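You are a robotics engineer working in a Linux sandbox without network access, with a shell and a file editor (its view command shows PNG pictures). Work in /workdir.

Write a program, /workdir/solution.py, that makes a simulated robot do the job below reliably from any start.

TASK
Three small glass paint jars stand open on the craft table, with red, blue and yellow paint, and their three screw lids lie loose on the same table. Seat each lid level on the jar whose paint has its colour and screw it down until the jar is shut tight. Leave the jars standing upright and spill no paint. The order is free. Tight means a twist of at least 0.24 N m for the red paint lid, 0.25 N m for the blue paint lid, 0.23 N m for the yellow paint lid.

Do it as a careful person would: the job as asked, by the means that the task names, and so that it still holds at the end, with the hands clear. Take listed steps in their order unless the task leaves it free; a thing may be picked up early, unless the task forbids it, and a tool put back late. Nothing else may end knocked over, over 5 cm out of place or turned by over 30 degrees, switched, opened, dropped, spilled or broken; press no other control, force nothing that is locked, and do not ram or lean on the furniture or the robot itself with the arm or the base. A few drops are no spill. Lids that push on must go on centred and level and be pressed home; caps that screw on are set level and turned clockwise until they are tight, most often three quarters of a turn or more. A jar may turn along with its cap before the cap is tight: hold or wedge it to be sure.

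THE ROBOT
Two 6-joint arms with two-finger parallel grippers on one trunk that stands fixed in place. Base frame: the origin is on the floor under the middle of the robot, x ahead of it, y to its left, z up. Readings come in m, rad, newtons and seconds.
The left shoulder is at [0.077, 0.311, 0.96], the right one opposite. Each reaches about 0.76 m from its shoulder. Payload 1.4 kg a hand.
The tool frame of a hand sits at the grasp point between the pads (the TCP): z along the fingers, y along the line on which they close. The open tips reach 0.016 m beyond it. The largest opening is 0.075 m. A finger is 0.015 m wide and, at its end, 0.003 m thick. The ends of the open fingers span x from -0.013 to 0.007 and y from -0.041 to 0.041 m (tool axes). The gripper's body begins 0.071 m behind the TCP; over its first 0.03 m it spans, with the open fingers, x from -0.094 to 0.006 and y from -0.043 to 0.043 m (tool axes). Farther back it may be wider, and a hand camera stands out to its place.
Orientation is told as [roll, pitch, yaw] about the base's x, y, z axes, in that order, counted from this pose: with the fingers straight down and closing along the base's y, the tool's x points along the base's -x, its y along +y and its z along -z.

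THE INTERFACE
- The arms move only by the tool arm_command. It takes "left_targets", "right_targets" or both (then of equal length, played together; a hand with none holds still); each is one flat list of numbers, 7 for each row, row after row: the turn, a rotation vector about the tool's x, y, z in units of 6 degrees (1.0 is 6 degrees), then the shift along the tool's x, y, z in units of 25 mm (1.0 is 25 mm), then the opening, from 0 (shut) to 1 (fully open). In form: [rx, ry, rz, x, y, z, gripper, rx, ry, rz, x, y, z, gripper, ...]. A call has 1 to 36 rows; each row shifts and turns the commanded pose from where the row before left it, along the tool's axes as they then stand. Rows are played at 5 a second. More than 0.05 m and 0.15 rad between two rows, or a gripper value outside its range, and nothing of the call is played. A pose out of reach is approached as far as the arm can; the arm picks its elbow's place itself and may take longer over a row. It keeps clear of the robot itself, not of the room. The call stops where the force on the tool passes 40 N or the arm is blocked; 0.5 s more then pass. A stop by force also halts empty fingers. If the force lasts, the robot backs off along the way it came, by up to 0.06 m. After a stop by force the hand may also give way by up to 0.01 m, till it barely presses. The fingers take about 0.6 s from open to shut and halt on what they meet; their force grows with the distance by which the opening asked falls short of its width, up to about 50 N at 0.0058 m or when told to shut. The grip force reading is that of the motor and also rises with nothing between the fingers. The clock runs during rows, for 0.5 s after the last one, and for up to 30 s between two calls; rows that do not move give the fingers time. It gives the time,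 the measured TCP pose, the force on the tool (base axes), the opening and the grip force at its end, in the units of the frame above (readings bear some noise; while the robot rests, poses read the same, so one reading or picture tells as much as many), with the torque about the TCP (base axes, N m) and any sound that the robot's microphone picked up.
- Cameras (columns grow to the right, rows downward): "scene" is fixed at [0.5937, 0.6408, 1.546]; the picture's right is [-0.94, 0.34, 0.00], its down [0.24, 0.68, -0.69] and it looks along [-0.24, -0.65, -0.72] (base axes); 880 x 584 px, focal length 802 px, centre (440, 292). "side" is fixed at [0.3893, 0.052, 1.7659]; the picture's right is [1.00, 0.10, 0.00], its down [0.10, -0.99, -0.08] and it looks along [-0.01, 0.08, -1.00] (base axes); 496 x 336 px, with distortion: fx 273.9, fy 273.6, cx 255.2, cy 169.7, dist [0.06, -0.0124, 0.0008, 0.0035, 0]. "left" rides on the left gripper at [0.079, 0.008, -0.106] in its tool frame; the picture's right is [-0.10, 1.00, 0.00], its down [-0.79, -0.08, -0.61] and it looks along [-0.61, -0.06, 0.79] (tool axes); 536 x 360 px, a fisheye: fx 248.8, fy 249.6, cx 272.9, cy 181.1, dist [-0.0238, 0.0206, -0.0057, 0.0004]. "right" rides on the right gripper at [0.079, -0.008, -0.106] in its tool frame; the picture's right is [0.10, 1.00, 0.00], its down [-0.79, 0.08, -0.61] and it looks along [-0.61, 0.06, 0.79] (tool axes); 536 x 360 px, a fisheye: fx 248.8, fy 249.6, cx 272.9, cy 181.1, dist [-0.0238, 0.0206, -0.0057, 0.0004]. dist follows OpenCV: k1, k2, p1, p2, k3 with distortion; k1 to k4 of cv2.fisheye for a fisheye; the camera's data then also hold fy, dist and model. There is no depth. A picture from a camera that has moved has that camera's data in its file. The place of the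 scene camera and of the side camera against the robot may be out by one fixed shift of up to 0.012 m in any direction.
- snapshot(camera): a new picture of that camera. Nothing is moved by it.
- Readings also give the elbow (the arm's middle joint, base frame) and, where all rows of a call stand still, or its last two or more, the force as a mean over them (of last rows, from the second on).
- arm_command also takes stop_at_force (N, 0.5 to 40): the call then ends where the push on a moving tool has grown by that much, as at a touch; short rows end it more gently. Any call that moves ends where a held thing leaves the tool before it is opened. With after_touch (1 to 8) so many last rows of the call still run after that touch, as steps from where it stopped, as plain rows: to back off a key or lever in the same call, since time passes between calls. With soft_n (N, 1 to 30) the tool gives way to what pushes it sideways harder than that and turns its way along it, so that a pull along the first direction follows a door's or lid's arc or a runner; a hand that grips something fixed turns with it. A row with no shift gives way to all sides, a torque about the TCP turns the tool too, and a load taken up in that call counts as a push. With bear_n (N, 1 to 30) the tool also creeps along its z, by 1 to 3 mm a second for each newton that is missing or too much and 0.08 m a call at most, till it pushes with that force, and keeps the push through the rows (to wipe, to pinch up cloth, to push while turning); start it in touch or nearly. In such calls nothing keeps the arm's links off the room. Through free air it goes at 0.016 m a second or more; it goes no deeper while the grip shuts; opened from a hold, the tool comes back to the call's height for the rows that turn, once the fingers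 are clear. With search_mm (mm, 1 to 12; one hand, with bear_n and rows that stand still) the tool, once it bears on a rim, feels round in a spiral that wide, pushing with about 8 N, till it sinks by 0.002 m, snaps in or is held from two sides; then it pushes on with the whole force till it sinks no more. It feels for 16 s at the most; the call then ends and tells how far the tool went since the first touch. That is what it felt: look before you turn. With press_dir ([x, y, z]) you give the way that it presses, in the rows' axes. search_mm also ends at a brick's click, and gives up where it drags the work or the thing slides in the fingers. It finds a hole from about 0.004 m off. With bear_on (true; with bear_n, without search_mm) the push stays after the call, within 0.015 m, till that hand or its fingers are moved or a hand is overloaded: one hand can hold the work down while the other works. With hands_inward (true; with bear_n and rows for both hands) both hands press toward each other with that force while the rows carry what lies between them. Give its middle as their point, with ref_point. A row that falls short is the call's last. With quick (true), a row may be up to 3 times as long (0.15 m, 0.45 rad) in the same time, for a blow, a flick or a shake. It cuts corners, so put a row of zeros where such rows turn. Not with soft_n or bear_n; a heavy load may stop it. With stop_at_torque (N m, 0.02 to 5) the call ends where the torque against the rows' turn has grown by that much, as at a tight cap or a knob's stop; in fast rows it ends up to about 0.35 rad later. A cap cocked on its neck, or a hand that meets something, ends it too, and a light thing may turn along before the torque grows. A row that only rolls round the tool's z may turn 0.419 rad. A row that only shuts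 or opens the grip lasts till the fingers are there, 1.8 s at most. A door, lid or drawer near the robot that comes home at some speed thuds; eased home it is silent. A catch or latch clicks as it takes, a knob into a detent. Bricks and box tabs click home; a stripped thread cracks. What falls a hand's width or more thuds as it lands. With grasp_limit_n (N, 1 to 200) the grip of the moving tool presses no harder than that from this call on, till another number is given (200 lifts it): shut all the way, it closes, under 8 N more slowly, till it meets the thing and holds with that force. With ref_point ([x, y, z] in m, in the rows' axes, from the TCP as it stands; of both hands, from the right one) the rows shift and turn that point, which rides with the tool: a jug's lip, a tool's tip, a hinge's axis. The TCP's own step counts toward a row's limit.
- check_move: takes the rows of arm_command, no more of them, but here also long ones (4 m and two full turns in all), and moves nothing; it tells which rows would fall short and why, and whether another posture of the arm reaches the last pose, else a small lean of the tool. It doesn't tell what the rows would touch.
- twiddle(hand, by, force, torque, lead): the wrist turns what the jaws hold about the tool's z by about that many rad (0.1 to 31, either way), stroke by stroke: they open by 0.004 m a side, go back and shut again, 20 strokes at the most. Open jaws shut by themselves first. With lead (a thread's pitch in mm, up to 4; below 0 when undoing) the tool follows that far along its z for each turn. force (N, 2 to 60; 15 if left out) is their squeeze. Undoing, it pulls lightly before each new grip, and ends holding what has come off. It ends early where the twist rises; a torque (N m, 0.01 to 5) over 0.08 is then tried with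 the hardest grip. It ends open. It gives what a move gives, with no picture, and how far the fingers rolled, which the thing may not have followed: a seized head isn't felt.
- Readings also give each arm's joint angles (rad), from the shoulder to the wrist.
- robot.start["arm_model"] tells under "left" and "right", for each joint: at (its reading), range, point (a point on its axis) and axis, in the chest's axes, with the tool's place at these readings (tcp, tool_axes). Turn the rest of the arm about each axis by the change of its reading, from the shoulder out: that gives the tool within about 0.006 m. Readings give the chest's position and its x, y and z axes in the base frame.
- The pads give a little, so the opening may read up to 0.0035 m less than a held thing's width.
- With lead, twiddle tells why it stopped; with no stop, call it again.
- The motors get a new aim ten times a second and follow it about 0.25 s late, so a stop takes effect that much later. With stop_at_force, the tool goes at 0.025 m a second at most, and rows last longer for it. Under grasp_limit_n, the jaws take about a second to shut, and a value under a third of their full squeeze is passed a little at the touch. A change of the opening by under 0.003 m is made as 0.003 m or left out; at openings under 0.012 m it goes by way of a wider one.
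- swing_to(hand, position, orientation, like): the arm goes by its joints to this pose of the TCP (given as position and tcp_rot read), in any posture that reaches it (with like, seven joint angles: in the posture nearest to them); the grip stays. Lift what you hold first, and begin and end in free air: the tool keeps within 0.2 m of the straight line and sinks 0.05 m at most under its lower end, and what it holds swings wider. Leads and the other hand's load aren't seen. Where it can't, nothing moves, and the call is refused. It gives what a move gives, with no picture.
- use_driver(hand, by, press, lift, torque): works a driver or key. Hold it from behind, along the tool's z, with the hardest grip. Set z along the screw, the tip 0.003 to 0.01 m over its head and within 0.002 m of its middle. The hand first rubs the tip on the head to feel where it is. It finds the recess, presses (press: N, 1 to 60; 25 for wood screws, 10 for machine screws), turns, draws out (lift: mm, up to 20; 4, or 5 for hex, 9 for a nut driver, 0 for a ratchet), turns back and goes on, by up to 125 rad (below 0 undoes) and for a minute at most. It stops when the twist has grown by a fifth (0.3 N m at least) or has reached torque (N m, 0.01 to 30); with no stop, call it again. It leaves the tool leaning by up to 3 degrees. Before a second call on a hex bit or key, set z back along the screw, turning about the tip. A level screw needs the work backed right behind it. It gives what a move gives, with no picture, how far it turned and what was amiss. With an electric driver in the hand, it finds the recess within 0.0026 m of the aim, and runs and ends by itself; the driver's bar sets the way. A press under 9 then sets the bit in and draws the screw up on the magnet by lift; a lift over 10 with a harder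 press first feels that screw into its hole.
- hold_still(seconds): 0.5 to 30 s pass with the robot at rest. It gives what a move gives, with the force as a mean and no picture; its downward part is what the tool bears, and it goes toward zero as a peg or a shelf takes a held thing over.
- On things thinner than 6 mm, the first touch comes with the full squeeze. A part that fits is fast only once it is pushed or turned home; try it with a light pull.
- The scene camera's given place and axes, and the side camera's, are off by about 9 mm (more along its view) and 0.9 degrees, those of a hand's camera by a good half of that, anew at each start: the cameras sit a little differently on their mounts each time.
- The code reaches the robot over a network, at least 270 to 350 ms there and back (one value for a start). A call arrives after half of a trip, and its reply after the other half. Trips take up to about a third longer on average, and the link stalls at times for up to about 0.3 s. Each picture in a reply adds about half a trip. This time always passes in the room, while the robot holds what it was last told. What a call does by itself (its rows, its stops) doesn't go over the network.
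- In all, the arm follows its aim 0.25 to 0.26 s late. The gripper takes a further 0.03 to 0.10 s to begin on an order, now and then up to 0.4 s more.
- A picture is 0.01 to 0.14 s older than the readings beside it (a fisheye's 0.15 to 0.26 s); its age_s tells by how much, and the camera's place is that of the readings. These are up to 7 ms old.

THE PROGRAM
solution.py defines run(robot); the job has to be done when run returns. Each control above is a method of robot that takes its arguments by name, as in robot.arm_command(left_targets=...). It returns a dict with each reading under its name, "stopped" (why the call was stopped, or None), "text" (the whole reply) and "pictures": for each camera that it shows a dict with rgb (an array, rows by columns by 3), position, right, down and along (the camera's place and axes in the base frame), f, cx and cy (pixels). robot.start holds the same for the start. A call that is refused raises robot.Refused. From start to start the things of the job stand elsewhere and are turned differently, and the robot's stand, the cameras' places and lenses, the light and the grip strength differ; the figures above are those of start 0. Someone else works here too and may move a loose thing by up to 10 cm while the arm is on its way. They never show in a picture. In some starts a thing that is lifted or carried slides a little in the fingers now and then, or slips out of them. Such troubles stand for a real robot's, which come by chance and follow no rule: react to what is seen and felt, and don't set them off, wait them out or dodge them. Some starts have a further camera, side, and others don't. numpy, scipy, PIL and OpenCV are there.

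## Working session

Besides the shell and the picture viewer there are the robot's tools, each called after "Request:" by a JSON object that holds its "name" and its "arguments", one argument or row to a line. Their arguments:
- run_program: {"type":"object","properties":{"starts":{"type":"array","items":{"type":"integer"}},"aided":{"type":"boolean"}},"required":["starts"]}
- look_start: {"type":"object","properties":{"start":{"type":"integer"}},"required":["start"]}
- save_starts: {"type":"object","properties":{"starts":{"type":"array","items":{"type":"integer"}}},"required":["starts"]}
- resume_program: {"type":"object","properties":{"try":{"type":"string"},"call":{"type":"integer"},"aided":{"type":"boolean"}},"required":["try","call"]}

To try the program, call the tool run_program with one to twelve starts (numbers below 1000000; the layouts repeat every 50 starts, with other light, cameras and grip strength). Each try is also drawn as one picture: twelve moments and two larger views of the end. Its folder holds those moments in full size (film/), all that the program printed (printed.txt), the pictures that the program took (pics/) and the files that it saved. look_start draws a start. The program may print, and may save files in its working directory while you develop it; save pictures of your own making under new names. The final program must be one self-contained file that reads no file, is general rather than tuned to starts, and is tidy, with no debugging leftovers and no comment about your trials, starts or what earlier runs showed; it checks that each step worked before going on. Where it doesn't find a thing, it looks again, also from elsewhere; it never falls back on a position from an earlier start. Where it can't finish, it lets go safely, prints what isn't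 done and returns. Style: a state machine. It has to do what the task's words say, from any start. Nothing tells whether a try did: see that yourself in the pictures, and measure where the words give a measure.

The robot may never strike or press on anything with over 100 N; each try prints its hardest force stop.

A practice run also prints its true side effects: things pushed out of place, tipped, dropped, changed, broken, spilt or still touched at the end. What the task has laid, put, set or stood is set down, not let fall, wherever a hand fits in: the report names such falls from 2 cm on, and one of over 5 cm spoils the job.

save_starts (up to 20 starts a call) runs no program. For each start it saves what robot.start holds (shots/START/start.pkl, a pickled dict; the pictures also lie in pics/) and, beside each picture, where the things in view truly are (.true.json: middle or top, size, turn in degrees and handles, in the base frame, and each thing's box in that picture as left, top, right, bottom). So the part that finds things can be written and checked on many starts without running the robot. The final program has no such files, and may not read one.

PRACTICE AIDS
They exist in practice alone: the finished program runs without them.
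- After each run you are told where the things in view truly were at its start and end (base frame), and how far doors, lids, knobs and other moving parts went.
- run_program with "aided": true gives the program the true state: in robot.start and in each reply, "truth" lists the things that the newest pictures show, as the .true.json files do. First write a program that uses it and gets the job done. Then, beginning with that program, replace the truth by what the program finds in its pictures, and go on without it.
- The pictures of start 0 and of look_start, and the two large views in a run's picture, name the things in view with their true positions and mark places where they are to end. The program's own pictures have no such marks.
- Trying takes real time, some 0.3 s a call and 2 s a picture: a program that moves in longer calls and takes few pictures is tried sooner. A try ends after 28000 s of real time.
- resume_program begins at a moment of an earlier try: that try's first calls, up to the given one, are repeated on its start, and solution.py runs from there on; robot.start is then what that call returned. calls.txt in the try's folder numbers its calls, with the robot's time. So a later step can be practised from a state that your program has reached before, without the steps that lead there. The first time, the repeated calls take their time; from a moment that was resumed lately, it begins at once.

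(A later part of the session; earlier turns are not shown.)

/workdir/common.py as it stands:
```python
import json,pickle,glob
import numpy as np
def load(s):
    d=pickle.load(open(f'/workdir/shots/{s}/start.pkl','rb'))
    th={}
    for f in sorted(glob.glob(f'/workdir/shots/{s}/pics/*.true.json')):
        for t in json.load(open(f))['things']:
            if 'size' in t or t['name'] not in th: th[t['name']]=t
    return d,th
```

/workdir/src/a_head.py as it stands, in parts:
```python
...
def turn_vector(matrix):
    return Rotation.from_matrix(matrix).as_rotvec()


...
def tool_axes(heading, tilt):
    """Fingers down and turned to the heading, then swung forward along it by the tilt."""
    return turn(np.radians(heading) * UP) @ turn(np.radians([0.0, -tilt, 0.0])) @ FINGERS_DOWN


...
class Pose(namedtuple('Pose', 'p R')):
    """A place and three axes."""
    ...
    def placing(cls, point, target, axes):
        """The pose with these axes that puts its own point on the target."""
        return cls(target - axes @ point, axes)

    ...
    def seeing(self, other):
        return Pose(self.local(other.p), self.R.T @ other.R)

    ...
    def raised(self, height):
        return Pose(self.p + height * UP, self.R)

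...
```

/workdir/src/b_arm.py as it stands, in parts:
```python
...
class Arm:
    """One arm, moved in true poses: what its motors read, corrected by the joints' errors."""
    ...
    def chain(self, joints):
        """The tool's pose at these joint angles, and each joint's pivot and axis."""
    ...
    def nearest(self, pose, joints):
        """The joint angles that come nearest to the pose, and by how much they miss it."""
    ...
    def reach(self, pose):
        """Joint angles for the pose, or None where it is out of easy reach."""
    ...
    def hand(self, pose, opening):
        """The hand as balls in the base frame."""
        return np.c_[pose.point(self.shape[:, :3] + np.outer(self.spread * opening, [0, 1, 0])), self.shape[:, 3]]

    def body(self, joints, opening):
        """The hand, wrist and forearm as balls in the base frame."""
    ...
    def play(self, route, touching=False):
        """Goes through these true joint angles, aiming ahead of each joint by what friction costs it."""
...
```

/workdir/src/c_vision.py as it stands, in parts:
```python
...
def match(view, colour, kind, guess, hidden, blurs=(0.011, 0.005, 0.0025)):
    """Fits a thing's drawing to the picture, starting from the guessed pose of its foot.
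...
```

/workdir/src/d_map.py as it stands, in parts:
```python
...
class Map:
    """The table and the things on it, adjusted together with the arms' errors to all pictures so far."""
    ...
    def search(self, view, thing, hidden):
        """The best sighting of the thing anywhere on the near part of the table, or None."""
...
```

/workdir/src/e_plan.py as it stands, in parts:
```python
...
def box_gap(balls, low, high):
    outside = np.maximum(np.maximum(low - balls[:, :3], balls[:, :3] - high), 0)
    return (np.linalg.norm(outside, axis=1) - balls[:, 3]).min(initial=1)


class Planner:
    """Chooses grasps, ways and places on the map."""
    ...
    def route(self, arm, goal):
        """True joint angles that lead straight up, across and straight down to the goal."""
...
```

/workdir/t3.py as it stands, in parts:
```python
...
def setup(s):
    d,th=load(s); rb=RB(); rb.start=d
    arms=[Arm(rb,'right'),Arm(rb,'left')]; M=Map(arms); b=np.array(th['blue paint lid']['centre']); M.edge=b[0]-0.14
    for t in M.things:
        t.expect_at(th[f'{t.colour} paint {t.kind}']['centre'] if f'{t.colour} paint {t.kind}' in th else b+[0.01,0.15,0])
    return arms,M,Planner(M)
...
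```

```bash
cd /workdir && cat > e12.py <<'EOF'
def run(robot):
    import pickle
    r,l=Arm(robot,'right'),Arm(robot,'left')
    M=Map([r,l]); P=Planner(M); M.edge=0.27
    for a in (r,l): a.error[:]=0
    r.play(P.route(r,Pose(np.array([0.25,-0.42,1.02]),tool_axes(0,0))))
    r.play(P.route(r,Pose(np.array([0.20,-0.50,1.05]),tool_axes(-30,0))))
    l.play(P.route(l,Pose(np.array([0.33,-0.18,0.96]),tool_axes(-42,75))))
    print(l.pose, l.read_pose)
    out=[]
    for x in (0.31,0.325,0.34):
      for y in (-0.16,-0.22,-0.30):
        for hd in (-30,-38,-46,-54):
          for tilt in (82,78):
            pose=Pose.placing(np.array([-0.002, 0, 0.010]), np.array([x,y,0.777]), tool_axes(hd, tilt))
            aim=l.chain(l.motors+l.lead)[0]; rows=[]
            for p in [pose.raised(0.12)]+[pose.raised(h) for h in np.arange(0.06,-0.021,-0.005)]:
                s=aim.seeing(p); rows+=list(np.r_[turn_vector(s.R)/np.radians(6),s.p/0.025,1.0]); aim=p
            t=robot.check_move(left_targets=[float(v) for v in rows])['text']
            q=l.nearest(pose,l.rest)[0]; b=l.body(q,0.075)
            print(x,y,hd,tilt,round(box_gap(b,*P.BEAM),3),l.chain(q)[1][3].round(3),t[:330].replace('\n',' | '))
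EOF
cat src/a_head.py src/b_arm.py src/c_vision.py src/d_map.py src/e_plan.py e12.py > solution.py
```

```text
(no output)
```

Request:
{"name": "run_program", "arguments": {
  "starts": [1]
}}

```text
start 1: the program ran to its end; ended at 36 s after 75 calls; force stops 0; side effects: none; picture: runs/015_start1/film.png
truly, at the start (base frame, m): red paint jar middle [0.494, 0.091, 0.794], turned -89.0 degrees; blue paint jar middle [0.469, -0.138, 0.794], turned -14.0 degrees; yellow paint jar middle [0.383, -0.226, 0.794], turned -4.0 degrees; yellow paint lid middle [0.46, -0.26, 0.767], turned -90.0 degrees; blue paint lid middle [0.41, -0.03, 0.767], turned -90.0 degrees; red paint lid middle [0.42, 0.12, 0.767], turned -90.0 degrees; small paper ring middle [0.691, -0.117, 0.781], its own corners [[0.697, -0.145, 0.762], [0.684, -0.143, 0.76], [0.689, -0.089, 0.76], [0.702, -0.09, 0.762]], 34% lying open
truly, at the end (base frame, m): red paint jar middle [0.494, 0.091, 0.794], turned -89.0 degrees; blue paint jar middle [0.469, -0.138, 0.794], turned -14.0 degrees; yellow paint jar middle [0.383, -0.226, 0.794], turned -4.0 degrees; yellow paint lid middle [0.46, -0.26, 0.767], turned -90.0 degrees; blue paint lid middle [0.41, -0.03, 0.767], turned -90.0 degrees; red paint lid middle [0.42, 0.12, 0.767], turned -90.0 degrees; small paper ring middle [0.691, -0.117, 0.781], its own corners [[0.697, -0.145, 0.762], [0.684, -0.143, 0.76], [0.689, -0.089, 0.76], [0.702, -0.09, 0.762]], 34% lying open; glue bottle middle [0.736, -0.249, 0.772], turned -107.0 degrees; large paper ring middle [0.744, -0.12, 0.786], its own corners [[0.749, -0.149, 0.762], [0.736, -0.148, 0.76], [0.742, -0.091, 0.76], [0.756, -0.093, 0.762]], 33% lying open
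 axes)
0.34 -0.22 -46 78 0.008 [ 0.199 -0.036  0.871] left hand would fall short: row 12, 13, 14, 15, 16, 17, 18 (row 12: the arm would meet the robot's body; short by 0.004 m and 0.0 rad; no clear posture reaches the last pose from here; it does with the tool turned by [-0.035, 0.035, -0.262] rad about the base axes)
0.34 -0.22 -54 82 0.012 [ 0.21  -0.017  0.854] every row is in reach
0.34 -0.22 -54 78 0.02 [ 0.213 -0.022  0.87 ] every row is in reach
0.34 -0.3 -30 82 -0.018 [ 0.176 -0.145  0.858] left hand would fall short: row 7, 8, 9, 10, 11, 12, 13, 14, 15, 16, 17, 18 (row 7: the arm would meet the robot's body; short by 0.007 m and 0.0 rad; no clear posture reaches the last pose from here; it does with the tool turned by [0.122, 0.227, 0.0] rad about the base axes)
0.34 -0.3 -30 78 -0.002 [ 0.18  -0.15   0.876] left hand would fall short: row 11, 12, 13, 14, 15, 16, 17, 18 (row 11: the arm would meet the robot's body; short by 0.006 m and 0.0 rad; no clear posture reaches the last pose from here; it does with the tool turned by [0.052, 0.175, -0.175] rad about the base axes)
0.34 -0.3 -38 82 -0.01 [ 0.186 -0.126  0.856] left hand would fall short: row 7, 8, 9, 10, 11, 12, 13, 14, 15, 16, 17, 18 (row 7: the arm would meet the robot's body; short by 0.004 m and 0.0 rad; no clear posture reaches the last pose from here; it does with the tool turned by [-0.035, 0.017, -0.262] rad about the base axes)
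0.34 -0.3 -38 78 0.003 [ 0.19  -0.131  0.873] left hand would fall short: row 12, 13, 14, 15, 16, 17, 18 (row 12: the arm would meet the robot's body; short by 0.008 m and 0.0 rad; no clear posture reaches the last pose from here; it does with the tool turned by [-0.035, 0.035, -0.262] rad about the base axes)
0.34 -0.3 -46 82 0.002 [ 0.199 -0.109  0.854] left hand would fall short: row 9, 10, 11, 12, 13, 14, 15, 16, 17, 18 (row 9: the arm would meet the robot's body; short by 0.004 m and 0.0 rad; no clear posture reaches the last pose from here; it does with the tool turned by [-0.017, 0.017, -0.262] rad about the base axes)
0.34 -0.3 -46 78 0.012 [ 0.203 -0.114  0.872] left hand would fall short: row 14, 15, 16, 17, 18 (row 14: the arm would meet the robot's body; short by 0.006 m and 0.0 rad; no clear posture reaches the last pose from here; it does with the tool turned by [-0.035, 0.035, -0.262] rad about the base axes)
0.34 -0.3 -54 82 0.016 [ 0.214 -0.095  0.854] every row is in reach
0.34 -0.3 -54 78 0.024 [ 0.217 -0.1    0.871] every row is in reach
```

```bash
cd /workdir && python3 - <<'EOF'
import re
for l in open('runs/015_start1/printed.txt'):
    m=re.match(r'(\S+ \S+ \S+ \S+ \S+ \[.*?\]) (.*)',l)
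    if not m: print(l[:200]); continue
    t=m.group(2); r=re.search(r'row (\d+): (.*?);',t)
    print(m.group(1), 'OK' if not r else f'fails at +{60-5*(int(r.group(1))-2)}mm {r.group(2)}')
EOF
```

```text
Pose(p=array([ 0.32810032, -0.18120002,  0.95530111]), R=array([[-0.19515254,  0.67189023,  0.71447814],

       [ 0.18437454,  0.74062928, -0.64612252],

       [-0.96328683,  0.00563913, -0.26841513]])) Pose(p=array([ 0.3281, -0.1812,  0.9553]), R=array([[-0.19514508,  0.67188898,  0.71448135],

       [ 0.1843648 ,  0.74063042, -0.64612398],

       [-0.9632902 ,  0.00563729, -0.26840306]]))

0.31 -0.16 -30 82 -0.036 [ 0.145 -0.006  0.857] fails at +40mm the arm would meet the robot's body
0.31 -0.16 -30 78 -0.022 [ 0.149 -0.01   0.876] fails at +25mm the arm would meet the robot's body
0.31 -0.16 -38 82 -0.03 [0.154 0.013 0.855] fails at +45mm the arm would meet the robot's body
0.31 -0.16 -38 78 -0.018 [0.158 0.009 0.873] fails at +25mm the arm would meet the robot's body
0.31 -0.16 -46 82 -0.028 [0.166 0.029 0.854] fails at +45mm the arm would meet the robot's body
0.31 -0.16 -46 78 -0.011 [0.17  0.025 0.871] fails at +25mm the arm would meet the robot's body
0.31 -0.16 -54 82 -0.017 [0.18  0.043 0.854] fails at +40mm the arm would meet the robot's body
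0.31 -0.16 -54 78 -0.004 [0.183 0.038 0.87 ] fails at +25mm the arm would meet the robot's body
0.31 -0.22 -30 82 -0.036 [ 0.147 -0.065  0.858] fails at +40mm the arm would meet the robot's body
0.31 -0.22 -30 78 -0.021 [ 0.151 -0.069  0.876] fails at +25mm the arm would meet the robot's body
0.31 -0.22 -38 82 -0.029 [ 0.157 -0.046  0.856] fails at +40mm the arm would meet the robot's body
0.31 -0.22 -38 78 -0.017 [ 0.161 -0.05   0.874] fails at +25mm the arm would meet the robot's body
0.31 -0.22 -46 82 -0.025 [ 0.17  -0.029  0.855] fails at +45mm the arm would meet the robot's body
0.31 -0.22 -46 78 -0.009 [ 0.173 -0.034  0.872] fails at +25mm the arm would meet the robot's body
0.31 -0.22 -54 82 -0.013 [ 0.184 -0.015  0.854] fails at +40mm the arm would meet the robot's body
0.31 -0.22 -54 78 -0.001 [ 0.187 -0.02   0.871] fails at +20mm the arm would meet the robot's body
0.31 -0.3 -30 82 -0.036 [ 0.15  -0.145  0.859] fails at +40mm the arm would meet the robot's body
0.31 -0.3 -30 78 -0.021 [ 0.154 -0.149  0.877] fails at +25mm the arm would meet the robot's body
0.31 -0.3 -38 82 -0.028 [ 0.16  -0.125  0.856] fails at +40mm the arm would meet the robot's body
0.31 -0.3 -38 78 -0.016 [ 0.164 -0.13   0.874] fails at +20mm the arm would meet the robot's body
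0.31 -0.3 -46 82 -0.022 [ 0.173 -0.108  0.855] fails at +40mm the arm would meet the robot's body
0.31 -0.3 -46 78 -0.007 [ 0.177 -0.113  0.872] fails at +20mm the arm would meet the robot's body
0.31 -0.3 -54 82 -0.009 [ 0.188 -0.094  0.854] fails at +35mm the arm would meet the robot's body
0.31 -0.3 -54 78 0.002 [ 0.191 -0.099  0.871] fails at +15mm the arm would meet the robot's body
0.325 -0.16 -30 82 -0.028 [ 0.157 -0.006  0.857] fails at +40mm the arm would meet the robot's body
0.325 -0.16 -30 78 -0.016 [ 0.161 -0.011  0.875] fails at +25mm the arm would meet the robot's body
0.325 -0.16 -38 82 -0.026 [0.167 0.012 0.855] fails at +45mm the arm would meet the robot's body
0.325 -0.16 -38 78 -0.009 [0.171 0.008 0.873] fails at +25mm the arm would meet the robot's body
0.325 -0.16 -46 82 -0.018 [0.179 0.028 0.854] fails at +40mm the arm would meet the robot's body
0.325 -0.16 -46 78 -0.004 [0.182 0.024 0.871] fails at +25mm the arm would meet the robot's body
0.325 -0.16 -54 82 -0.005 [0.192 0.042 0.854] fails at +35mm the arm would meet the robot's body
0.325 -0.16 -54 78 0.005 [0.196 0.037 0.87 ] fails at +15mm the arm would meet the robot's body
0.325 -0.22 -30 82 -0.027 [ 0.16  -0.066  0.857] fails at +40mm the arm would meet the robot's body
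0.325 -0.22 -30 78 -0.015 [ 0.164 -0.07   0.876] fails at +20mm the arm would meet the robot's body
0.325 -0.22 -38 82 -0.024 [ 0.17  -0.047  0.856] fails at +40mm the arm would meet the robot's body
0.325 -0.22 -38 78 -0.007 [ 0.174 -0.051  0.873] fails at +25mm the arm would meet the robot's body
0.325 -0.22 -46 82 -0.014 [ 0.182 -0.03   0.854] fails at +40mm the arm would meet the robot's body
0.325 -0.22 -46 78 -0.001 [ 0.186 -0.035  0.871] fails at +20mm the arm would meet the robot's body
0.325 -0.22 -54 82 -0.001 [ 0.197 -0.016  0.854] fails at +30mm the arm would meet the robot's body
0.325 -0.22 -54 78 0.009 [ 0.2   -0.021  0.87 ] fails at +5mm the arm would meet the robot's body
0.325 -0.3 -30 82 -0.026 [ 0.163 -0.145  0.858] fails at +40mm the arm would meet the robot's body
0.325 -0.3 -30 78 -0.014 [ 0.167 -0.149  0.877] fails at +20mm the arm would meet the robot's body
0.325 -0.3 -38 82 -0.021 [ 0.173 -0.126  0.856] fails at +40mm the arm would meet the robot's body
0.325 -0.3 -38 78 -0.005 [ 0.177 -0.13   0.874] fails at +20mm the arm would meet the robot's body
0.325 -0.3 -46 82 -0.011 [ 0.186 -0.109  0.855] fails at +35mm the arm would meet the robot's body
0.325 -0.3 -46 78 0.002 [ 0.19  -0.114  0.872] fails at +15mm the arm would meet the robot's body
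0.325 -0.3 -54 82 0.003 [ 0.201 -0.095  0.854] fails at +20mm the arm would meet the robot's body
0.325 -0.3 -54 78 0.013 [ 0.204 -0.1    0.871] fails at +0mm the arm would meet the robot's body
0.34 -0.16 -30 82 -0.024 [ 0.169 -0.007  0.857] fails at +40mm the arm would meet the robot's body
0.34 -0.16 -30 78 -0.006 [ 0.174 -0.011  0.875] fails at +20mm the arm would meet the robot's body
0.34 -0.16 -38 82 -0.017 [0.179 0.011 0.855] fails at +40mm the arm would meet the robot's body
0.34 -0.16 -38 78 -0.003 [0.183 0.007 0.872] fails at +20mm the arm would meet the robot's body
0.34 -0.16 -46 82 -0.006 [0.191 0.027 0.854] fails at +35mm the arm would meet the robot's body
0.34 -0.16 -46 78 0.005 [0.195 0.023 0.871] fails at +15mm the arm would meet the robot's body
0.34 -0.16 -54 82 0.007 [0.205 0.04  0.854] fails at +20mm the arm would meet the robot's body
0.34 -0.16 -54 78 0.016 [0.208 0.036 0.87 ] fails at +-10mm the arm would meet the robot's body
0.34 -0.22 -30 82 -0.021 [ 0.173 -0.066  0.857] fails at +40mm the arm would meet the robot's body
0.34 -0.22 -30 78 -0.004 [ 0.177 -0.07   0.875] fails at +20mm the arm would meet the robot's body
0.34 -0.22 -38 82 -0.013 [ 0.183 -0.047  0.855] fails at +35mm the arm would meet the robot's body
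0.34 -0.22 -38 78 0.0 [ 0.187 -0.052  0.873] fails at +20mm the arm would meet the robot's body
0.34 -0.22 -46 82 -0.002 [ 0.195 -0.031  0.854] fails at +30mm the arm would meet the robot's body
0.34 -0.22 -46 78 0.008 [ 0.199 -0.036  0.871] fails at +10mm the arm would meet the robot's body
0.34 -0.22 -54 82 0.012 [ 0.21  -0.017  0.854] OK
0.34 -0.22 -54 78 0.02 [ 0.213 -0.022  0.87 ] OK
0.34 -0.3 -30 82 -0.018 [ 0.176 -0.145  0.858] fails at +35mm the arm would meet the robot's body
0.34 -0.3 -30 78 -0.002 [ 0.18  -0.15   0.876] fails at +15mm the arm would meet the robot's body
0.34 -0.3 -38 82 -0.01 [ 0.186 -0.126  0.856] fails at +35mm the arm would meet the robot's body
0.34 -0.3 -38 78 0.003 [ 0.19  -0.131  0.873] fails at +10mm the arm would meet the robot's body
0.34 -0.3 -46 82 0.002 [ 0.199 -0.109  0.854] fails at +25mm the arm would meet the robot's body
0.34 -0.3 -46 78 0.012 [ 0.203 -0.114  0.872] fails at +0mm the arm would meet the robot's body
0.34 -0.3 -54 82 0.016 [ 0.214 -0.095  0.854] OK
0.34 -0.3 -54 78 0.024 [ 0.217 -0.1    0.871] OK
```

```bash
cd /workdir && cat geo.py; cat > c1.py <<'EOF'
from t3 import *
from scipy.spatial.distance import cdist
arms,M,P=setup(1); r,l=arms
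f=np.zeros(3)
def clear(ht,hh,hz,rel,tt,S,op=0.054,th=0.0685):
    H=l.hand(Pose.placing(np.array([-0.002,0,hz]),hh*UP,tool_axes(0,ht)),0.051); m=1
    for a in np.linspace(-S,S,5):
      for o in (0.043,op):
        T=r.hand(Pose.placing(np.array([0,0,0.009]),th*UP,tool_axes(rel+a,tt)),o)
        m=min(m,(cdist(H[:,:3],T[:,:3])-H[:,3:]-T[:,3]).min())
    return m*1e3
for ht in (82,78,74,70,66,60):
  for hh,hz in ((0.017,0.010),(0.013,0.011)):
    print('holder',ht,hh,hz)
    for S in (15,26):
      res=sorted(((clear(ht,hh,hz,rel,tt,S),rel,tt) for rel in (0,30,60,75,90,105,120,150,180) for tt in (-30,-20,-10,0,10,20,30,45)),reverse=True)
      print('   S',S,'std',round(clear(ht,hh,hz,0,-10,S),1),[(round(float(a),1),b,c) for a,b,c in res[:7]])
EOF
python3 c1.py
```

```text
import numpy as np
from kin import *
from scipy.spatial import cKDTree
def seg(a,b,r,n=None):
    a,b=np.array(a,float),np.array(b,float); n=n or max(2,int(np.linalg.norm(b-a)/max(r,0.004))+1)
    return np.c_[np.linspace(a,b,n),np.full(n,r)]
def hand_spheres(w,side):
    S=[]
    for s in (-1,1):
        for z,x0,th in ((0.014,-0.011,0.003),(0.008,-0.017,0.004),(0.002,-0.023,0.006),(-0.005,-0.03,0.007),(-0.014,-0.038,0.009),(-0.024,-0.047,0.013),(-0.037,-0.065,0.018)):
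            r=max(th/2,0.002); S.append(seg([x0+r,s*(w/2+r),z],[0.007-r,s*(w/2+r),z],r))
        for y in (0.007,0.022): S.append(seg([-0.087,s*(w/2+y),-0.054],[0,s*(w/2+y),-0.054],0.008))
    for y in (-0.033,-0.011,0.011,0.033): S.append(seg([-0.083,y,-0.072],[-0.005,y,-0.072],0.012))
    S.append(seg([-0.044,0,-0.10],[-0.044,0,-0.17],0.031)); S.append([[-0.08,0,-0.095,0.018]])
    S.append(seg([-0.015,side*0.002,-0.119],[0.08,side*0.008,-0.119],0.006)); S.append([[0.089,side*0.009,-0.119,0.017]])
    return np.vstack(S)
def arm_spheres(A,q,w,side):
    p,R,P,X=A.fk(q,True); S=hand_spheres(w,side); S=np.c_[S[:,:3]@R.T+p,S[:,3]]
    c=p+R@[-0.044,0,-0.166]; out=P[4]-c; out/=np.linalg.norm(out)
    up=P[3]-c
    return np.vstack([S,seg(c+0.035*out,c+0.065*out,0.037),seg(c+0.4*up,P[3],0.042),seg(P[3],P[2],0.035)])
def gap(S,T):
    return (np.linalg.norm(S[:,None,:3]-T[None,:,:3],axis=2)-S[:,None,3]-T[None,:,3]).min()
def boxgap(S,lo,hi):
    d=np.maximum(np.maximum(np.array(lo)-S[:,:3],S[:,:3]-np.array(hi)),0)
    return (np.linalg.norm(d,axis=1)-S[:,3]).min()
holder 82 0.017 0.01
   S 15 std 8.3 [(8.8, 180, 45), (8.3, 0, -10), (8.3, 0, -30), (8.2, 0, -20), (7.8, 0, 0), (7.6, 0, 20), (7.6, 0, 10)]
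   S 26 std 5.7 [(6.2, 180, 30), (6.2, 0, -30), (6.1, 180, 45), (6.0, 0, 10), (5.8, 0, -20), (5.7, 0, 0), (5.7, 0, -10)]
holder 82 0.013 0.011
   S 15 std 10.6 [(11.9, 180, 45), (11.3, 0, 20), (11.2, 0, 10), (10.9, 0, -30), (10.8, 0, 0), (10.6, 0, -20), (10.6, 0, -10)]
   S 26 std 8.0 [(9.3, 180, 45), (8.9, 0, -30), (8.9, 180, 30), (8.4, 0, -20), (8.3, 0, 20), (8.0, 0, -10), (8.0, 0, 10)]
holder 78 0.017 0.01
   S 15 std 5.1 [(5.7, 180, 45), (5.6, 0, 0), (5.2, 0, 10), (5.1, 0, -10), (5.0, 0, -30), (4.9, 0, -20), (3.9, 180, 30)]
   S 26 std 3.0 [(3.9, 180, 45), (3.5, 0, -30), (3.5, 150, 45), (3.3, 0, 10), (3.2, 150, 30), (3.2, 0, -20), (3.1, 180, 30)]
holder 78 0.013 0.011
   S 15 std 7.1 [(8.4, 180, 45), (7.9, 0, 10), (7.5, 0, -30), (7.4, 0, 0), (7.2, 0, -20), (7.1, 0, -10), (6.8, 180, 30)]
   S 26 std 5.0 [(6.1, 180, 45), (6.0, 0, -30), (5.4, 0, -20), (5.0, 0, -10), (5.0, 180, 30), (4.9, 0, 10), (4.9, 0, 0)]
holder 74 0.017 0.01
   S 15 std 2.1 [(3.3, 0, 10), (2.6, 0, 0), (2.5, 180, 45), (2.1, 0, -10), (1.9, 0, -30), (1.8, 0, -20), (1.3, 150, 45)]
   S 26 std 1.0 [(1.5, 0, -30), (1.4, 180, 45), (1.2, 0, -20), (1.0, 0, -10), (1.0, 0, 0), (0.3, 0, 10), (-1.0, 150, 45)]
holder 74 0.013 0.011
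   S 15 std 3.8 [(5.1, 180, 45), (4.5, 0, 10), (4.2, 0, -30), (4.0, 0, 0), (3.9, 0, -20), (3.8, 0, -10), (2.1, 150, 45)]
   S 26 std 2.5 [(3.1, 180, 45), (3.1, 0, -30), (3.0, 0, -20), (2.5, 0, -10), (2.2, 0, 0), (1.4, 150, 45), (1.1, 0, 10)]
holder 70 0.017 0.01
   S 15 std -0.6 [(-0.1, 0, 0), (-0.3, 180, 45), (-0.6, 0, -10), (-0.9, 0, -30), (-0.9, 0, -20), (-1.4, 30, -20), (-1.5, 30, -30)]
   S 26 std -0.3 [(-0.1, 0, 0), (-0.3, 0, -10), (-0.5, 0, -20), (-0.6, 0, -30), (-1.8, 180, 45), (-5.4, 30, -30), (-5.7, 0, 10)]
holder 70 0.013 0.011
   S 15 std 0.7 [(2.2, 180, 45), (1.3, 0, -30), (0.9, 0, 0), (0.8, 0, -20), (0.7, 0, -10), (-0.1, 0, 10), (-0.3, 30, -30)]
   S 26 std 0.6 [(0.6, 0, -10), (0.5, 0, -30), (0.5, 0, -20), (0.3, 0, 0), (-0.1, 180, 45), (-2.8, 30, -30), (-4.1, 30, -20)]
holder 66 0.017 0.01
   S 15 std -2.3 [(-1.9, 0, 0), (-2.3, 0, -10), (-2.6, 0, -30), (-2.6, 0, -20), (-4.3, 180, 45), (-4.7, 30, -30), (-6.0, 0, 10)]
   S 26 std -2.3 [(-2.3, 0, -10), (-2.7, 0, -20), (-2.7, 0, -30), (-5.3, 0, 0), (-8.0, 180, 45), (-9.5, 30, -30), (-9.9, 30, -20)]
holder 66 0.013 0.011
   S 15 std -1.8 [(-1.0, 0, -30), (-1.5, 0, -20), (-1.8, 0, 0), (-1.8, 0, -10), (-2.9, 180, 45), (-3.0, 30, -30), (-3.9, 30, -20)]
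   S 26 std -1.7 [(-1.3, 0, -30), (-1.5, 0, -20), (-1.7, 0, -10), (-5.8, 0, 0), (-6.6, 180, 45), (-7.3, 30, -30), (-9.0, 30, -20)]
holder 60 0.017 0.01
   S 15 std -4.5 [(-4.0, 0, -20), (-4.3, 0, -30), (-4.5, 0, -10), (-7.1, 0, 0), (-10.5, 30, -30), (-10.7, 30, -20), (-11.7, 180, 45)]
   S 26 std -7.9 [(-4.6, 0, -30), (-6.3, 0, -20), (-7.9, 0, -10), (-12.1, 180, 45), (-12.5, 30, -20), (-12.6, 30, -30), (-13.6, 0, 0)]
holder 60 0.013 0.011
   S 15 std -4.7 [(-3.7, 0, -30), (-4.0, 0, -20), (-4.7, 0, -10), (-8.6, 0, 0), (-8.9, 30, -30), (-9.5, 30, -20), (-12.2, 180, 30)]
   S 26 std -7.1 [(-5.2, 0, -30), (-5.5, 0, -20), (-7.1, 0, -10), (-12.3, 0, 0), (-12.5, 180, 45), (-12.5, 30, -30), (-13.0, 180, 30)]
```

```bash
cd /workdir && cat > c1.py <<'EOF'
from t3 import *
arms,M,P=setup(1); r,l=arms
for ht,hh in ((82,0.017),(79,0.017),(76,0.017),(76,0.014),(73,0.014),(73,0.017)):
  print('tilt',ht,hh)
  for dx in (0.032,0.04,0.05,0.06):
    o=''
    for y in (-0.16,-0.24,-0.32,-0.38):
      best=[]
      for hd in range(-36,-85,-3):
        pose=Pose.placing(np.array([-0.002,0,0.0105]),np.array([M.edge+dx,y,0.76+hh]),tool_axes(hd,ht)); q=l.reach(pose)
        if q is None: continue
        b=l.body(q,0.075); low=b[(b[:,2]-b[:,3]<0.765)&(b[:,3]>0.005)]
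        bg=box_gap(b,*P.BEAM)-0.013; tg=box_gap(low,np.array([M.edge,-2,0]),np.array([2,2,0.765]))
        best.append((round(min(bg,tg)*1e3),hd,round(bg*1e3),round(tg*1e3)))
      o+=f'  y{y}: {max(best) if best else None}'
    print('  ',dx,o)
EOF
python3 c1.py
```

```text
tilt 82 0.017
   0.032   y-0.16: (-17, -81, 21, -17)  y-0.24: (-7, -69, -1, -7)  y-0.32: (-3, -66, -3, 0)  y-0.38: (-1, -66, -1, 0)
   0.04   y-0.16: (-17, -78, 21, -17)  y-0.24: (-7, -63, -7, -1)  y-0.32: (-3, -63, -3, -1)  y-0.38: (-1, -63, -1, -1)
   0.05   y-0.16: (-17, -75, 22, -17)  y-0.24: (-5, -60, -5, -4)  y-0.32: (-4, -60, -1, -4)  y-0.38: (-4, -60, 2, -4)
   0.06   y-0.16: (-17, -69, 16, -17)  y-0.24: (-8, -57, -3, -8)  y-0.32: (-5, -54, -5, -1)  y-0.38: (-14, -60, 10, -14)
tilt 79 0.017
   0.032   y-0.16: (-6, -69, -1, -6)  y-0.24: (-2, -66, -2, 2)  y-0.32: (2, -66, 2, 2)  y-0.38: (2, -66, 5, 2)
   0.04   y-0.16: (-6, -66, -1, -6)  y-0.24: (-1, -63, -1, 1)  y-0.32: (1, -63, 3, 1)  y-0.38: (1, -63, 5, 1)
   0.05   y-0.16: (-5, -60, -5, -3)  y-0.24: (-3, -60, 1, -3)  y-0.32: (-1, -57, -1, 4)  y-0.38: (-3, -60, 7, -3)
   0.06   y-0.16: (-6, -57, -2, -6)  y-0.24: (-2, -54, -2, 1)  y-0.32: (1, -54, 2, 1)  y-0.38: (-17, -63, 22, -17)
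tilt 76 0.017
   0.032   y-0.16: (2, -66, 2, 3)  y-0.24: (3, -66, 6, 3)  y-0.32: (5, -63, 5, 10)  y-0.38: (7, -63, 7, 10)
   0.04   y-0.16: (2, -63, 2, 2)  y-0.24: (2, -60, 2, 9)  y-0.32: (5, -60, 5, 9)  y-0.38: (7, -60, 7, 9)
   0.05   y-0.16: (0, -57, 0, 6)  y-0.24: (4, -57, 4, 6)  y-0.32: (6, -57, 7, 6)  y-0.38: (-8, -63, 20, -8)
   0.06   y-0.16: (2, -54, 2, 3)  y-0.24: (3, -54, 7, 3)  y-0.32: (6, -51, 6, 9)  y-0.38: None
tilt 76 0.014
   0.032   y-0.16: (0, -66, 0, 3)  y-0.24: (3, -66, 5, 3)  y-0.32: (3, -63, 3, 10)  y-0.38: (5, -63, 5, 10)
   0.04   y-0.16: (0, -63, 0, 2)  y-0.24: (2, -63, 5, 2)  y-0.32: (3, -60, 3, 9)  y-0.38: (6, -60, 6, 9)
   0.05   y-0.16: (-1, -60, 2, -1)  y-0.24: (2, -57, 2, 6)  y-0.32: (6, -57, 6, 6)  y-0.38: (-8, -63, 19, -8)
   0.06   y-0.16: (0, -54, 0, 3)  y-0.24: (3, -54, 5, 3)  y-0.32: (4, -51, 4, 9)  y-0.38: None
tilt 73 0.014
   0.032   y-0.16: (5, -63, 5, 11)  y-0.24: (9, -63, 9, 11)  y-0.32: (11, -63, 12, 11)  y-0.38: (11, -63, 14, 11)
   0.04   y-0.16: (6, -60, 6, 10)  y-0.24: (10, -60, 10, 10)  y-0.32: (10, -60, 13, 10)  y-0.38: (3, -63, 20, 3)
   0.05   y-0.16: (7, -57, 8, 7)  y-0.24: (8, -54, 8, 14)  y-0.32: (11, -54, 11, 14)  y-0.38: None
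   0.06   y-0.16: (7, -51, 7, 11)  y-0.24: (11, -51, 11, 11)  y-0.32: (11, -51, 14, 11)  y-0.38: None
tilt 73 0.017
   0.032   y-0.16: (7, -63, 7, 11)  y-0.24: (11, -63, 11, 11)  y-0.32: (11, -63, 14, 11)  y-0.38: (12, -60, 12, 18)
   0.04   y-0.16: (8, -60, 8, 10)  y-0.24: (10, -60, 12, 10)  y-0.32: (11, -57, 11, 17)  y-0.38: (3, -63, 21, 3)
   0.05   y-0.16: (7, -54, 7, 14)  y-0.24: (10, -54, 10, 14)  y-0.32: (13, -54, 13, 14)  y-0.38: None
   0.06   y-0.16: (9, -51, 9, 11)  y-0.24: (11, -51, 13, 11)  y-0.32: (13, -48, 13, 17)  y-0.38: None
```

```bash
cd /workdir && cat runs/008_start0/printed.txt | cut -c1-230 | tail -22; echo; cat runs/009_start0/printed.txt | cut -c1-230 | head -50
```

```text
turn     t=30.7 r p=[ 0.4053 -0.1581  0.8363] rpy=[  0.9  -4.9 -59.4] w=0.0427 gf=50.0 F=[-0.2 -0.2 12. ] T=[-0.22  0.09  0.07] 
   TRUE    lid [0.406, -0.158, 0.827] yaw -149.0 tilt 2 [0.818, 0.835]   jar [0.407, -0.157, 0.795] yaw -94.0 tilt 2 [0.759, 0.83]
unload   t=32.9 r p=[ 0.4053 -0.1572  0.8373] rpy=[  1.   -4.9 -59.5] w=0.0427 gf=49.6 F=[-3.  -1.9 -0.5] T=[0.02 0.02 0.09] 
Traceback (most recent call last):
  File "solution.py", line 97, in run
    h.follow([pose(a,0) for a in np.linspace(60,-60,16)[1:]],''); a0=-60
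    ~~~~~~~~^^^^^^^^^^^^^^^^^^^^^^^^^^^^^^^^^^^^^^^^^^^^^^^^^^^^
  File "solution.py", line 63, in follow
    r=s.take(s.rb.arm_command(**{s.h+'_targets':[float(x) for x in rows]},**kw),tag)
             ~~~~~~~~~~~~~~~~^^^^^^^^^^^^^^^^^^^^^^^^^^^^^^^^^^^^^^^^^^^^^^^^^^
Refused: row 1 steps farther than a row can; nothing moved

turn     t=32.7 r p=[ 0.405  -0.1582  0.8363] rpy=[  1.   -5.1 -59.3] w=0.0427 gf=50.0 F=[-0.2 -0.1 12.1] T=[-0.22  0.12  0.08] 
   TRUE    lid [0.406, -0.158, 0.827] yaw -149.0 tilt 2 [0.818, 0.835]   jar [0.406, -0.157, 0.794] yaw -93.0 tilt 2 [0.759, 0.83]
unload   t=34.9 r p=[ 0.4049 -0.1576  0.8373] rpy=[  1.   -5.  -59.5] w=0.0427 gf=49.6 F=[-4.6 -1.8 -1. ] T=[0.02 0.   0.08] 
   TRUE    lid [0.407, -0.156, 0.826] yaw -149.0 tilt 0 [0.819, 0.834]   jar [0.407, -0.156, 0.794] yaw -94.0 tilt 0 [0.76, 0.828]
turn     t=51.1 r p=[ 0.411  -0.1607  0.8367] rpy=[ 0.1 -6.5  0.5] w=0.0422 gf=50.4 F=[ 2.   1.  10.5] T=[-0.18  0.17  0.09] 
   TRUE    lid [0.409, -0.159, 0.826] yaw 151.0 tilt 2 [0.818, 0.834]   jar [0.409, -0.158, 0.794] yaw -99.0 tilt 2 [0.76, 0.829]
turn     t=56.6 r p=[ 0.4085 -0.1616  0.8357] rpy=[  1.2  -5.8 -59.5] w=0.0422 gf=49.8 F=[5.8 1.2 9.4] T=[-0.19  0.21  0.15] 
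   TRUE    lid [0.41, -0.161, 0.826] yaw 91.0 tilt 3 [0.817, 0.835]   jar [0.411, -0.16, 0.795] yaw -107.0 tilt 3 [0.759, 0.831]
unload   t=58.8 r p=[ 0.4066 -0.1611  0.8398] rpy=[  0.5  -5.4 -59.8] w=0.0422 gf=50.2 F=[-4.6 -2.4 -1.6] T=[-0.1  -0.02  0.07] 
   TRUE    lid [0.409, -0.158, 0.825] yaw 90.0 tilt 0 [0.818, 0.833]   jar [0.409, -0.158, 0.794] yaw -108.0 tilt 0 [0.76, 0.828]
turn     t=75.0 r p=[ 0.4143 -0.1634  0.8358] rpy=[ 0.  -6.6  0.4] w=0.0427 gf=49.9 F=[2.  0.8 8.3] T=[-0.12  0.11  0.09] 
   TRUE    lid [0.413, -0.162, 0.825] yaw 31.0 tilt 2 [0.817, 0.833]   jar [0.413, -0.161, 0.794] yaw -124.0 tilt 2 [0.76, 0.829]
turn     t=80.4 r p=[ 0.4139 -0.165   0.8349] rpy=[  1.7  -6.  -59.8] w=0.0427 gf=49.6 F=[ 2.3 -1.4  9.7] T=[-0.18  0.09  0.08] 
   TRUE    lid [0.416, -0.166, 0.825] yaw -30.0 tilt 4 [0.816, 0.834]   jar [0.417, -0.165, 0.795] yaw -142.0 tilt 3 [0.759, 0.831]
unload   t=82.6 r p=[ 0.4072 -0.1639  0.8378] rpy=[  0.2  -5.2 -60. ] w=0.0427 gf=50.1 F=[-2.1 -1.1 -1.8] T=[-0.07 -0.07  0.03] 
   TRUE    lid [0.409, -0.162, 0.824] yaw -30.0 tilt 0 [0.817, 0.832]   jar [0.409, -0.162, 0.794] yaw -142.0 tilt 0 [0.76, 0.828]
turn     t=98.6 r p=[ 0.4151 -0.1678  0.8354] rpy=[-0.1 -6.8  0.5] w=0.0427 gf=49.3 F=[ 1.8  0.8 10.1] T=[-0.2   0.18  0.07] 
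   TRUE    lid [0.413, -0.166, 0.825] yaw -90.0 tilt 1 [0.816, 0.833]   jar [0.414, -0.166, 0.794] yaw 160.0 tilt 1 [0.76, 0.829]
turn     t=104.2 r p=[ 0.4147 -0.1775  0.8352] rpy=[  0.9  -8.  -59.7] w=0.0427 gf=49.9 F=[ 2.7 -2.7 10.6] T=[-0.14  0.14  0.13] 
   TRUE    lid [0.416, -0.18, 0.825] yaw -150.0 tilt 2 [0.816, 0.834]   jar [0.417, -0.18, 0.795] yaw 100.0 tilt 2 [0.759, 0.83]
unload   t=106.4 r p=[ 0.4083 -0.1669  0.8388] rpy=[  0.5  -5.4 -59.6] w=0.0427 gf=50.5 F=[-3.3 -1.8 -1.7] T=[-0.07 -0.01  0.01] 
   TRUE    lid [0.41, -0.165, 0.824] yaw -150.0 tilt 0 [0.817, 0.832]   jar [0.41, -0.165, 0.794] yaw 100.0 tilt 0 [0.76, 0.828]
turn     t=122.7 r p=[ 0.4147 -0.1753  0.8365] rpy=[-1.  -6.7  0.7] w=0.0422 gf=50.0 F=[-2.  -1.4 10.8] T=[-0.22  0.06  0.13] 
   TRUE    lid [0.414, -0.175, 0.825] yaw 150.0 tilt 1 [0.816, 0.833]   jar [0.415, -0.175, 0.794] yaw 42.0 tilt 1 [0.76, 0.829]
turn     t=128.1 r p=[ 0.4122 -0.1836  0.836 ] rpy=[ -0.1  -8.2 -59.5] w=0.0422 gf=49.7 F=[ 1.4 -2.6 11.4] T=[-0.15  0.16  0.13] 
   TRUE    lid [0.414, -0.187, 0.825] yaw 90.0 tilt 2 [0.816, 0.833]   jar [0.415, -0.187, 0.795] yaw -18.0 tilt 2 [0.76, 0.83]
unload   t=130.3 r p=[ 0.4082 -0.1694  0.8384] rpy=[  0.4  -5.7 -59.4] w=0.0422 gf=49.9 F=[-4.4 -2.4  0.4] T=[-0.08 -0.01  0.1 ] 
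   TRUE    lid [0.411, -0.168, 0.824] yaw 90.0 tilt 0 [0.817, 0.832]   jar [0.411, -0.168, 0.794] yaw -18.0 tilt 0 [0.76, 0.828]
turn     t=146.5 r p=[ 0.4157 -0.1756  0.8349] rpy=[-0.6 -7.1  1.2] w=0.0427 gf=49.9 F=[ 2.2  0.1 19.2] T=[-0.23  0.39  0.15] 
   TRUE    lid [0.414, -0.175, 0.824] yaw 32.0 tilt 1 [0.816, 0.832]   jar [0.415, -0.175, 0.794] yaw -72.0 tilt 1 [0.76, 0.829]
turn     t=151.9 r p=[ 0.4187 -0.1856  0.8346] rpy=[  1.5  -8.6 -59. ] w=0.0427 gf=50.0 F=[-3.1 -4.7 18.4] T=[-0.34  0.25  0.14] 
   TRUE    lid [0.421, -0.188, 0.825] yaw -29.0 tilt 3 [0.816, 0.834]   jar [0.422, -0.188, 0.795] yaw -132.0 tilt 3 [0.759, 0.831]
unload   t=154.2 r p=[ 0.4097 -0.1738  0.8394] rpy=[  0.6  -5.5 -59.7] w=0.0427 gf=50.2 F=[-3.7 -2.3 -1.9] T=[-0.06 -0.04  0.11] 
   TRUE    lid [0.412, -0.171, 0.824] yaw -30.0 tilt 0 [0.817, 0.832]   jar [0.412, -0.171, 0.794] yaw -133.0 tilt 0 [0.76, 0.828]
turn     t=170.3 r p=[ 0.4213 -0.1772  0.8305] rpy=[-0.6 -8.1  1.6] w=0.0427 gf=49.8 F=[-0.7 -0.3 25.4] T=[-0.27  0.42  0.16] 
   TRUE    lid [0.421, -0.177, 0.824] yaw -88.0 tilt 1 [0.816, 0.832]   jar [0.421, -0.176, 0.794] yaw 172.0 tilt 1 [0.76, 0.829]
turn     t=175.8 r p=[ 0.4281 -0.1869  0.8305] rpy=[  3.3  -9.1 -59.4] w=0.0427 gf=50.4 F=[-1.4 -5.1 26.6] T=[-0.38  0.32  0.18] 
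   TRUE    lid [0.43, -0.19, 0.825] yaw -149.0 tilt 5 [0.816, 0.835]   jar [0.433, -0.189, 0.795] yaw 112.0 tilt 5 [0.759, 0.831]
unload   t=178.1 r p=[ 0.4083 -0.1762  0.8344] rpy=[  0.   -5.6 -59.6] w=0.0427 gf=49.7 F=[-3.7 -1.9 -2.3] T=[-0.1  -0.05  0.04] 
   TRUE    lid [0.412, -0.172, 0.824] yaw -150.0 tilt 0 [0.817, 0.832]   jar [0.412, -0.172, 0.794] yaw 111.0 tilt 0 [0.76, 0.828]
```

```bash
cd /workdir && cat > c1.py <<'EOF'
from t3 import *
from scipy.spatial.distance import cdist
arms,M,P=setup(1); r,l=arms
def clear(ht,hh,hz,rel,tt,S,op=0.054,th=0.0685):
    H=l.hand(Pose.placing(np.array([-0.002,0,hz]),hh*UP,tool_axes(0,ht)),0.051); m=(1,)
    for a in np.linspace(-S,S,5):
      for o in (0.043,op):
        pose=Pose.placing(np.array([0,0,0.009]),th*UP,tool_axes(rel+a,tt))
        T=r.hand(pose,o); D=cdist(H[:,:3],T[:,:3])-H[:,3:]-T[:,3]; i,j=np.unravel_index(D.argmin(),D.shape)
        m=min(m,(D.min(),a,o,tuple(l.shape[i,[0,2]].round(3).tolist()),tuple(r.shape[j,[0,2]].round(3).tolist())))
    return m
for ht in (82,78,74,70):
  for hh,hz in ((0.017,0.010),(0.014,0.012)):
    for th in (0.0685,0.071):
      print(ht,hh,hz,th,[[round(float(clear(ht,hh,hz,0,tt,S,th=th)[0])*1e3,1) for S in (10,15,20,26,35)] for tt in (-10,-20)],clear(ht,hh,hz,0,-10,15,th=th)[1:])
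EOF
python3 c1.py
```

```text
82 0.017 0.01 0.0685 [[9.2, 8.3, 6.8, 5.7, 5.7], [9.8, 8.2, 6.8, 5.8, 5.8]] (np.float64(-15.0), 0.054, (-0.034, -0.014), (0.005, 0.014))
82 0.017 0.01 0.071 [[11.0, 9.2, 7.7, 6.7, 6.7], [10.9, 9.2, 7.9, 7.0, 6.7]] (np.float64(-15.0), 0.054, (-0.04, -0.024), (0.005, 0.014))
82 0.014 0.012 0.0685 [[12.6, 11.0, 9.4, 8.2, 7.8], [12.7, 10.9, 9.5, 8.4, 8.2]] (np.float64(-15.0), 0.054, (-0.04, -0.024), (0.005, 0.014))
82 0.014 0.012 0.071 [[13.8, 12.0, 10.6, 9.4, 9.1], [13.8, 12.1, 10.8, 9.8, 9.3]] (np.float64(-15.0), 0.054, (-0.04, -0.024), (0.005, 0.014))
78 0.017 0.01 0.0685 [[6.9, 5.1, 3.8, 3.0, 3.4], [6.6, 4.9, 3.7, 3.2, 3.4]] (np.float64(-15.0), 0.054, (-0.04, -0.024), (0.005, 0.014))
78 0.017 0.01 0.071 [[7.5, 5.8, 4.6, 3.9, 4.1], [7.4, 5.8, 4.7, 4.2, 4.1]] (np.float64(-15.0), 0.054, (-0.04, -0.024), (0.005, 0.014))
78 0.014 0.012 0.0685 [[9.4, 7.5, 6.1, 5.1, 5.4], [9.2, 7.5, 6.2, 5.4, 5.3]] (np.float64(-15.0), 0.054, (-0.04, -0.024), (0.005, 0.014))
78 0.014 0.012 0.071 [[10.3, 8.5, 7.2, 6.3, 6.4], [10.2, 8.6, 7.4, 6.7, 6.4]] (np.float64(-15.0), 0.054, (-0.04, -0.024), (0.005, 0.014))
74 0.017 0.01 0.0685 [[3.7, 2.1, 1.1, 1.0, 1.5], [3.3, 1.8, 1.0, 1.2, 1.3]] (np.float64(-15.0), 0.054, (-0.04, -0.024), (0.005, 0.014))
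74 0.017 0.01 0.071 [[4.2, 2.6, 1.6, 1.6, 1.9], [4.0, 2.6, 1.9, 2.0, 1.7]] (np.float64(-15.0), 0.054, (-0.04, -0.024), (0.005, 0.014))
74 0.014 0.012 0.0685 [[5.9, 4.2, 3.0, 2.5, 2.8], [5.7, 4.1, 3.1, 2.8, 2.9]] (np.float64(-15.0), 0.054, (-0.04, -0.024), (0.005, 0.014))
74 0.014 0.012 0.071 [[6.7, 5.1, 4.0, 3.5, 3.6], [6.7, 5.2, 4.3, 4.0, 3.7]] (np.float64(-15.0), 0.054, (-0.04, -0.024), (0.005, 0.014))
70 0.017 0.01 0.0685 [[0.7, -0.6, -0.9, -0.3, -0.9], [0.2, -0.9, -1.0, -0.5, -1.1]] (np.float64(-15.0), 0.054, (-0.04, -0.024), (0.005, 0.014))
70 0.017 0.01 0.071 [[0.9, -0.3, -0.7, -0.2, -0.6], [0.8, -0.3, -0.3, -0.3, -0.5]] (np.float64(-15.0), 0.054, (-0.04, -0.024), (0.005, 0.014))
70 0.014 0.012 0.0685 [[2.5, 1.0, 0.3, 0.6, 0.6], [2.3, 1.0, 0.4, 0.8, 0.6]] (np.float64(-15.0), 0.054, (-0.04, -0.024), (0.005, 0.014))
70 0.014 0.012 0.071 [[3.2, 1.8, 1.2, 1.5, 1.2], [3.2, 2.0, 1.5, 1.5, 0.9]] (np.float64(-15.0), 0.054, (-0.04, -0.024), (0.005, 0.014))
```

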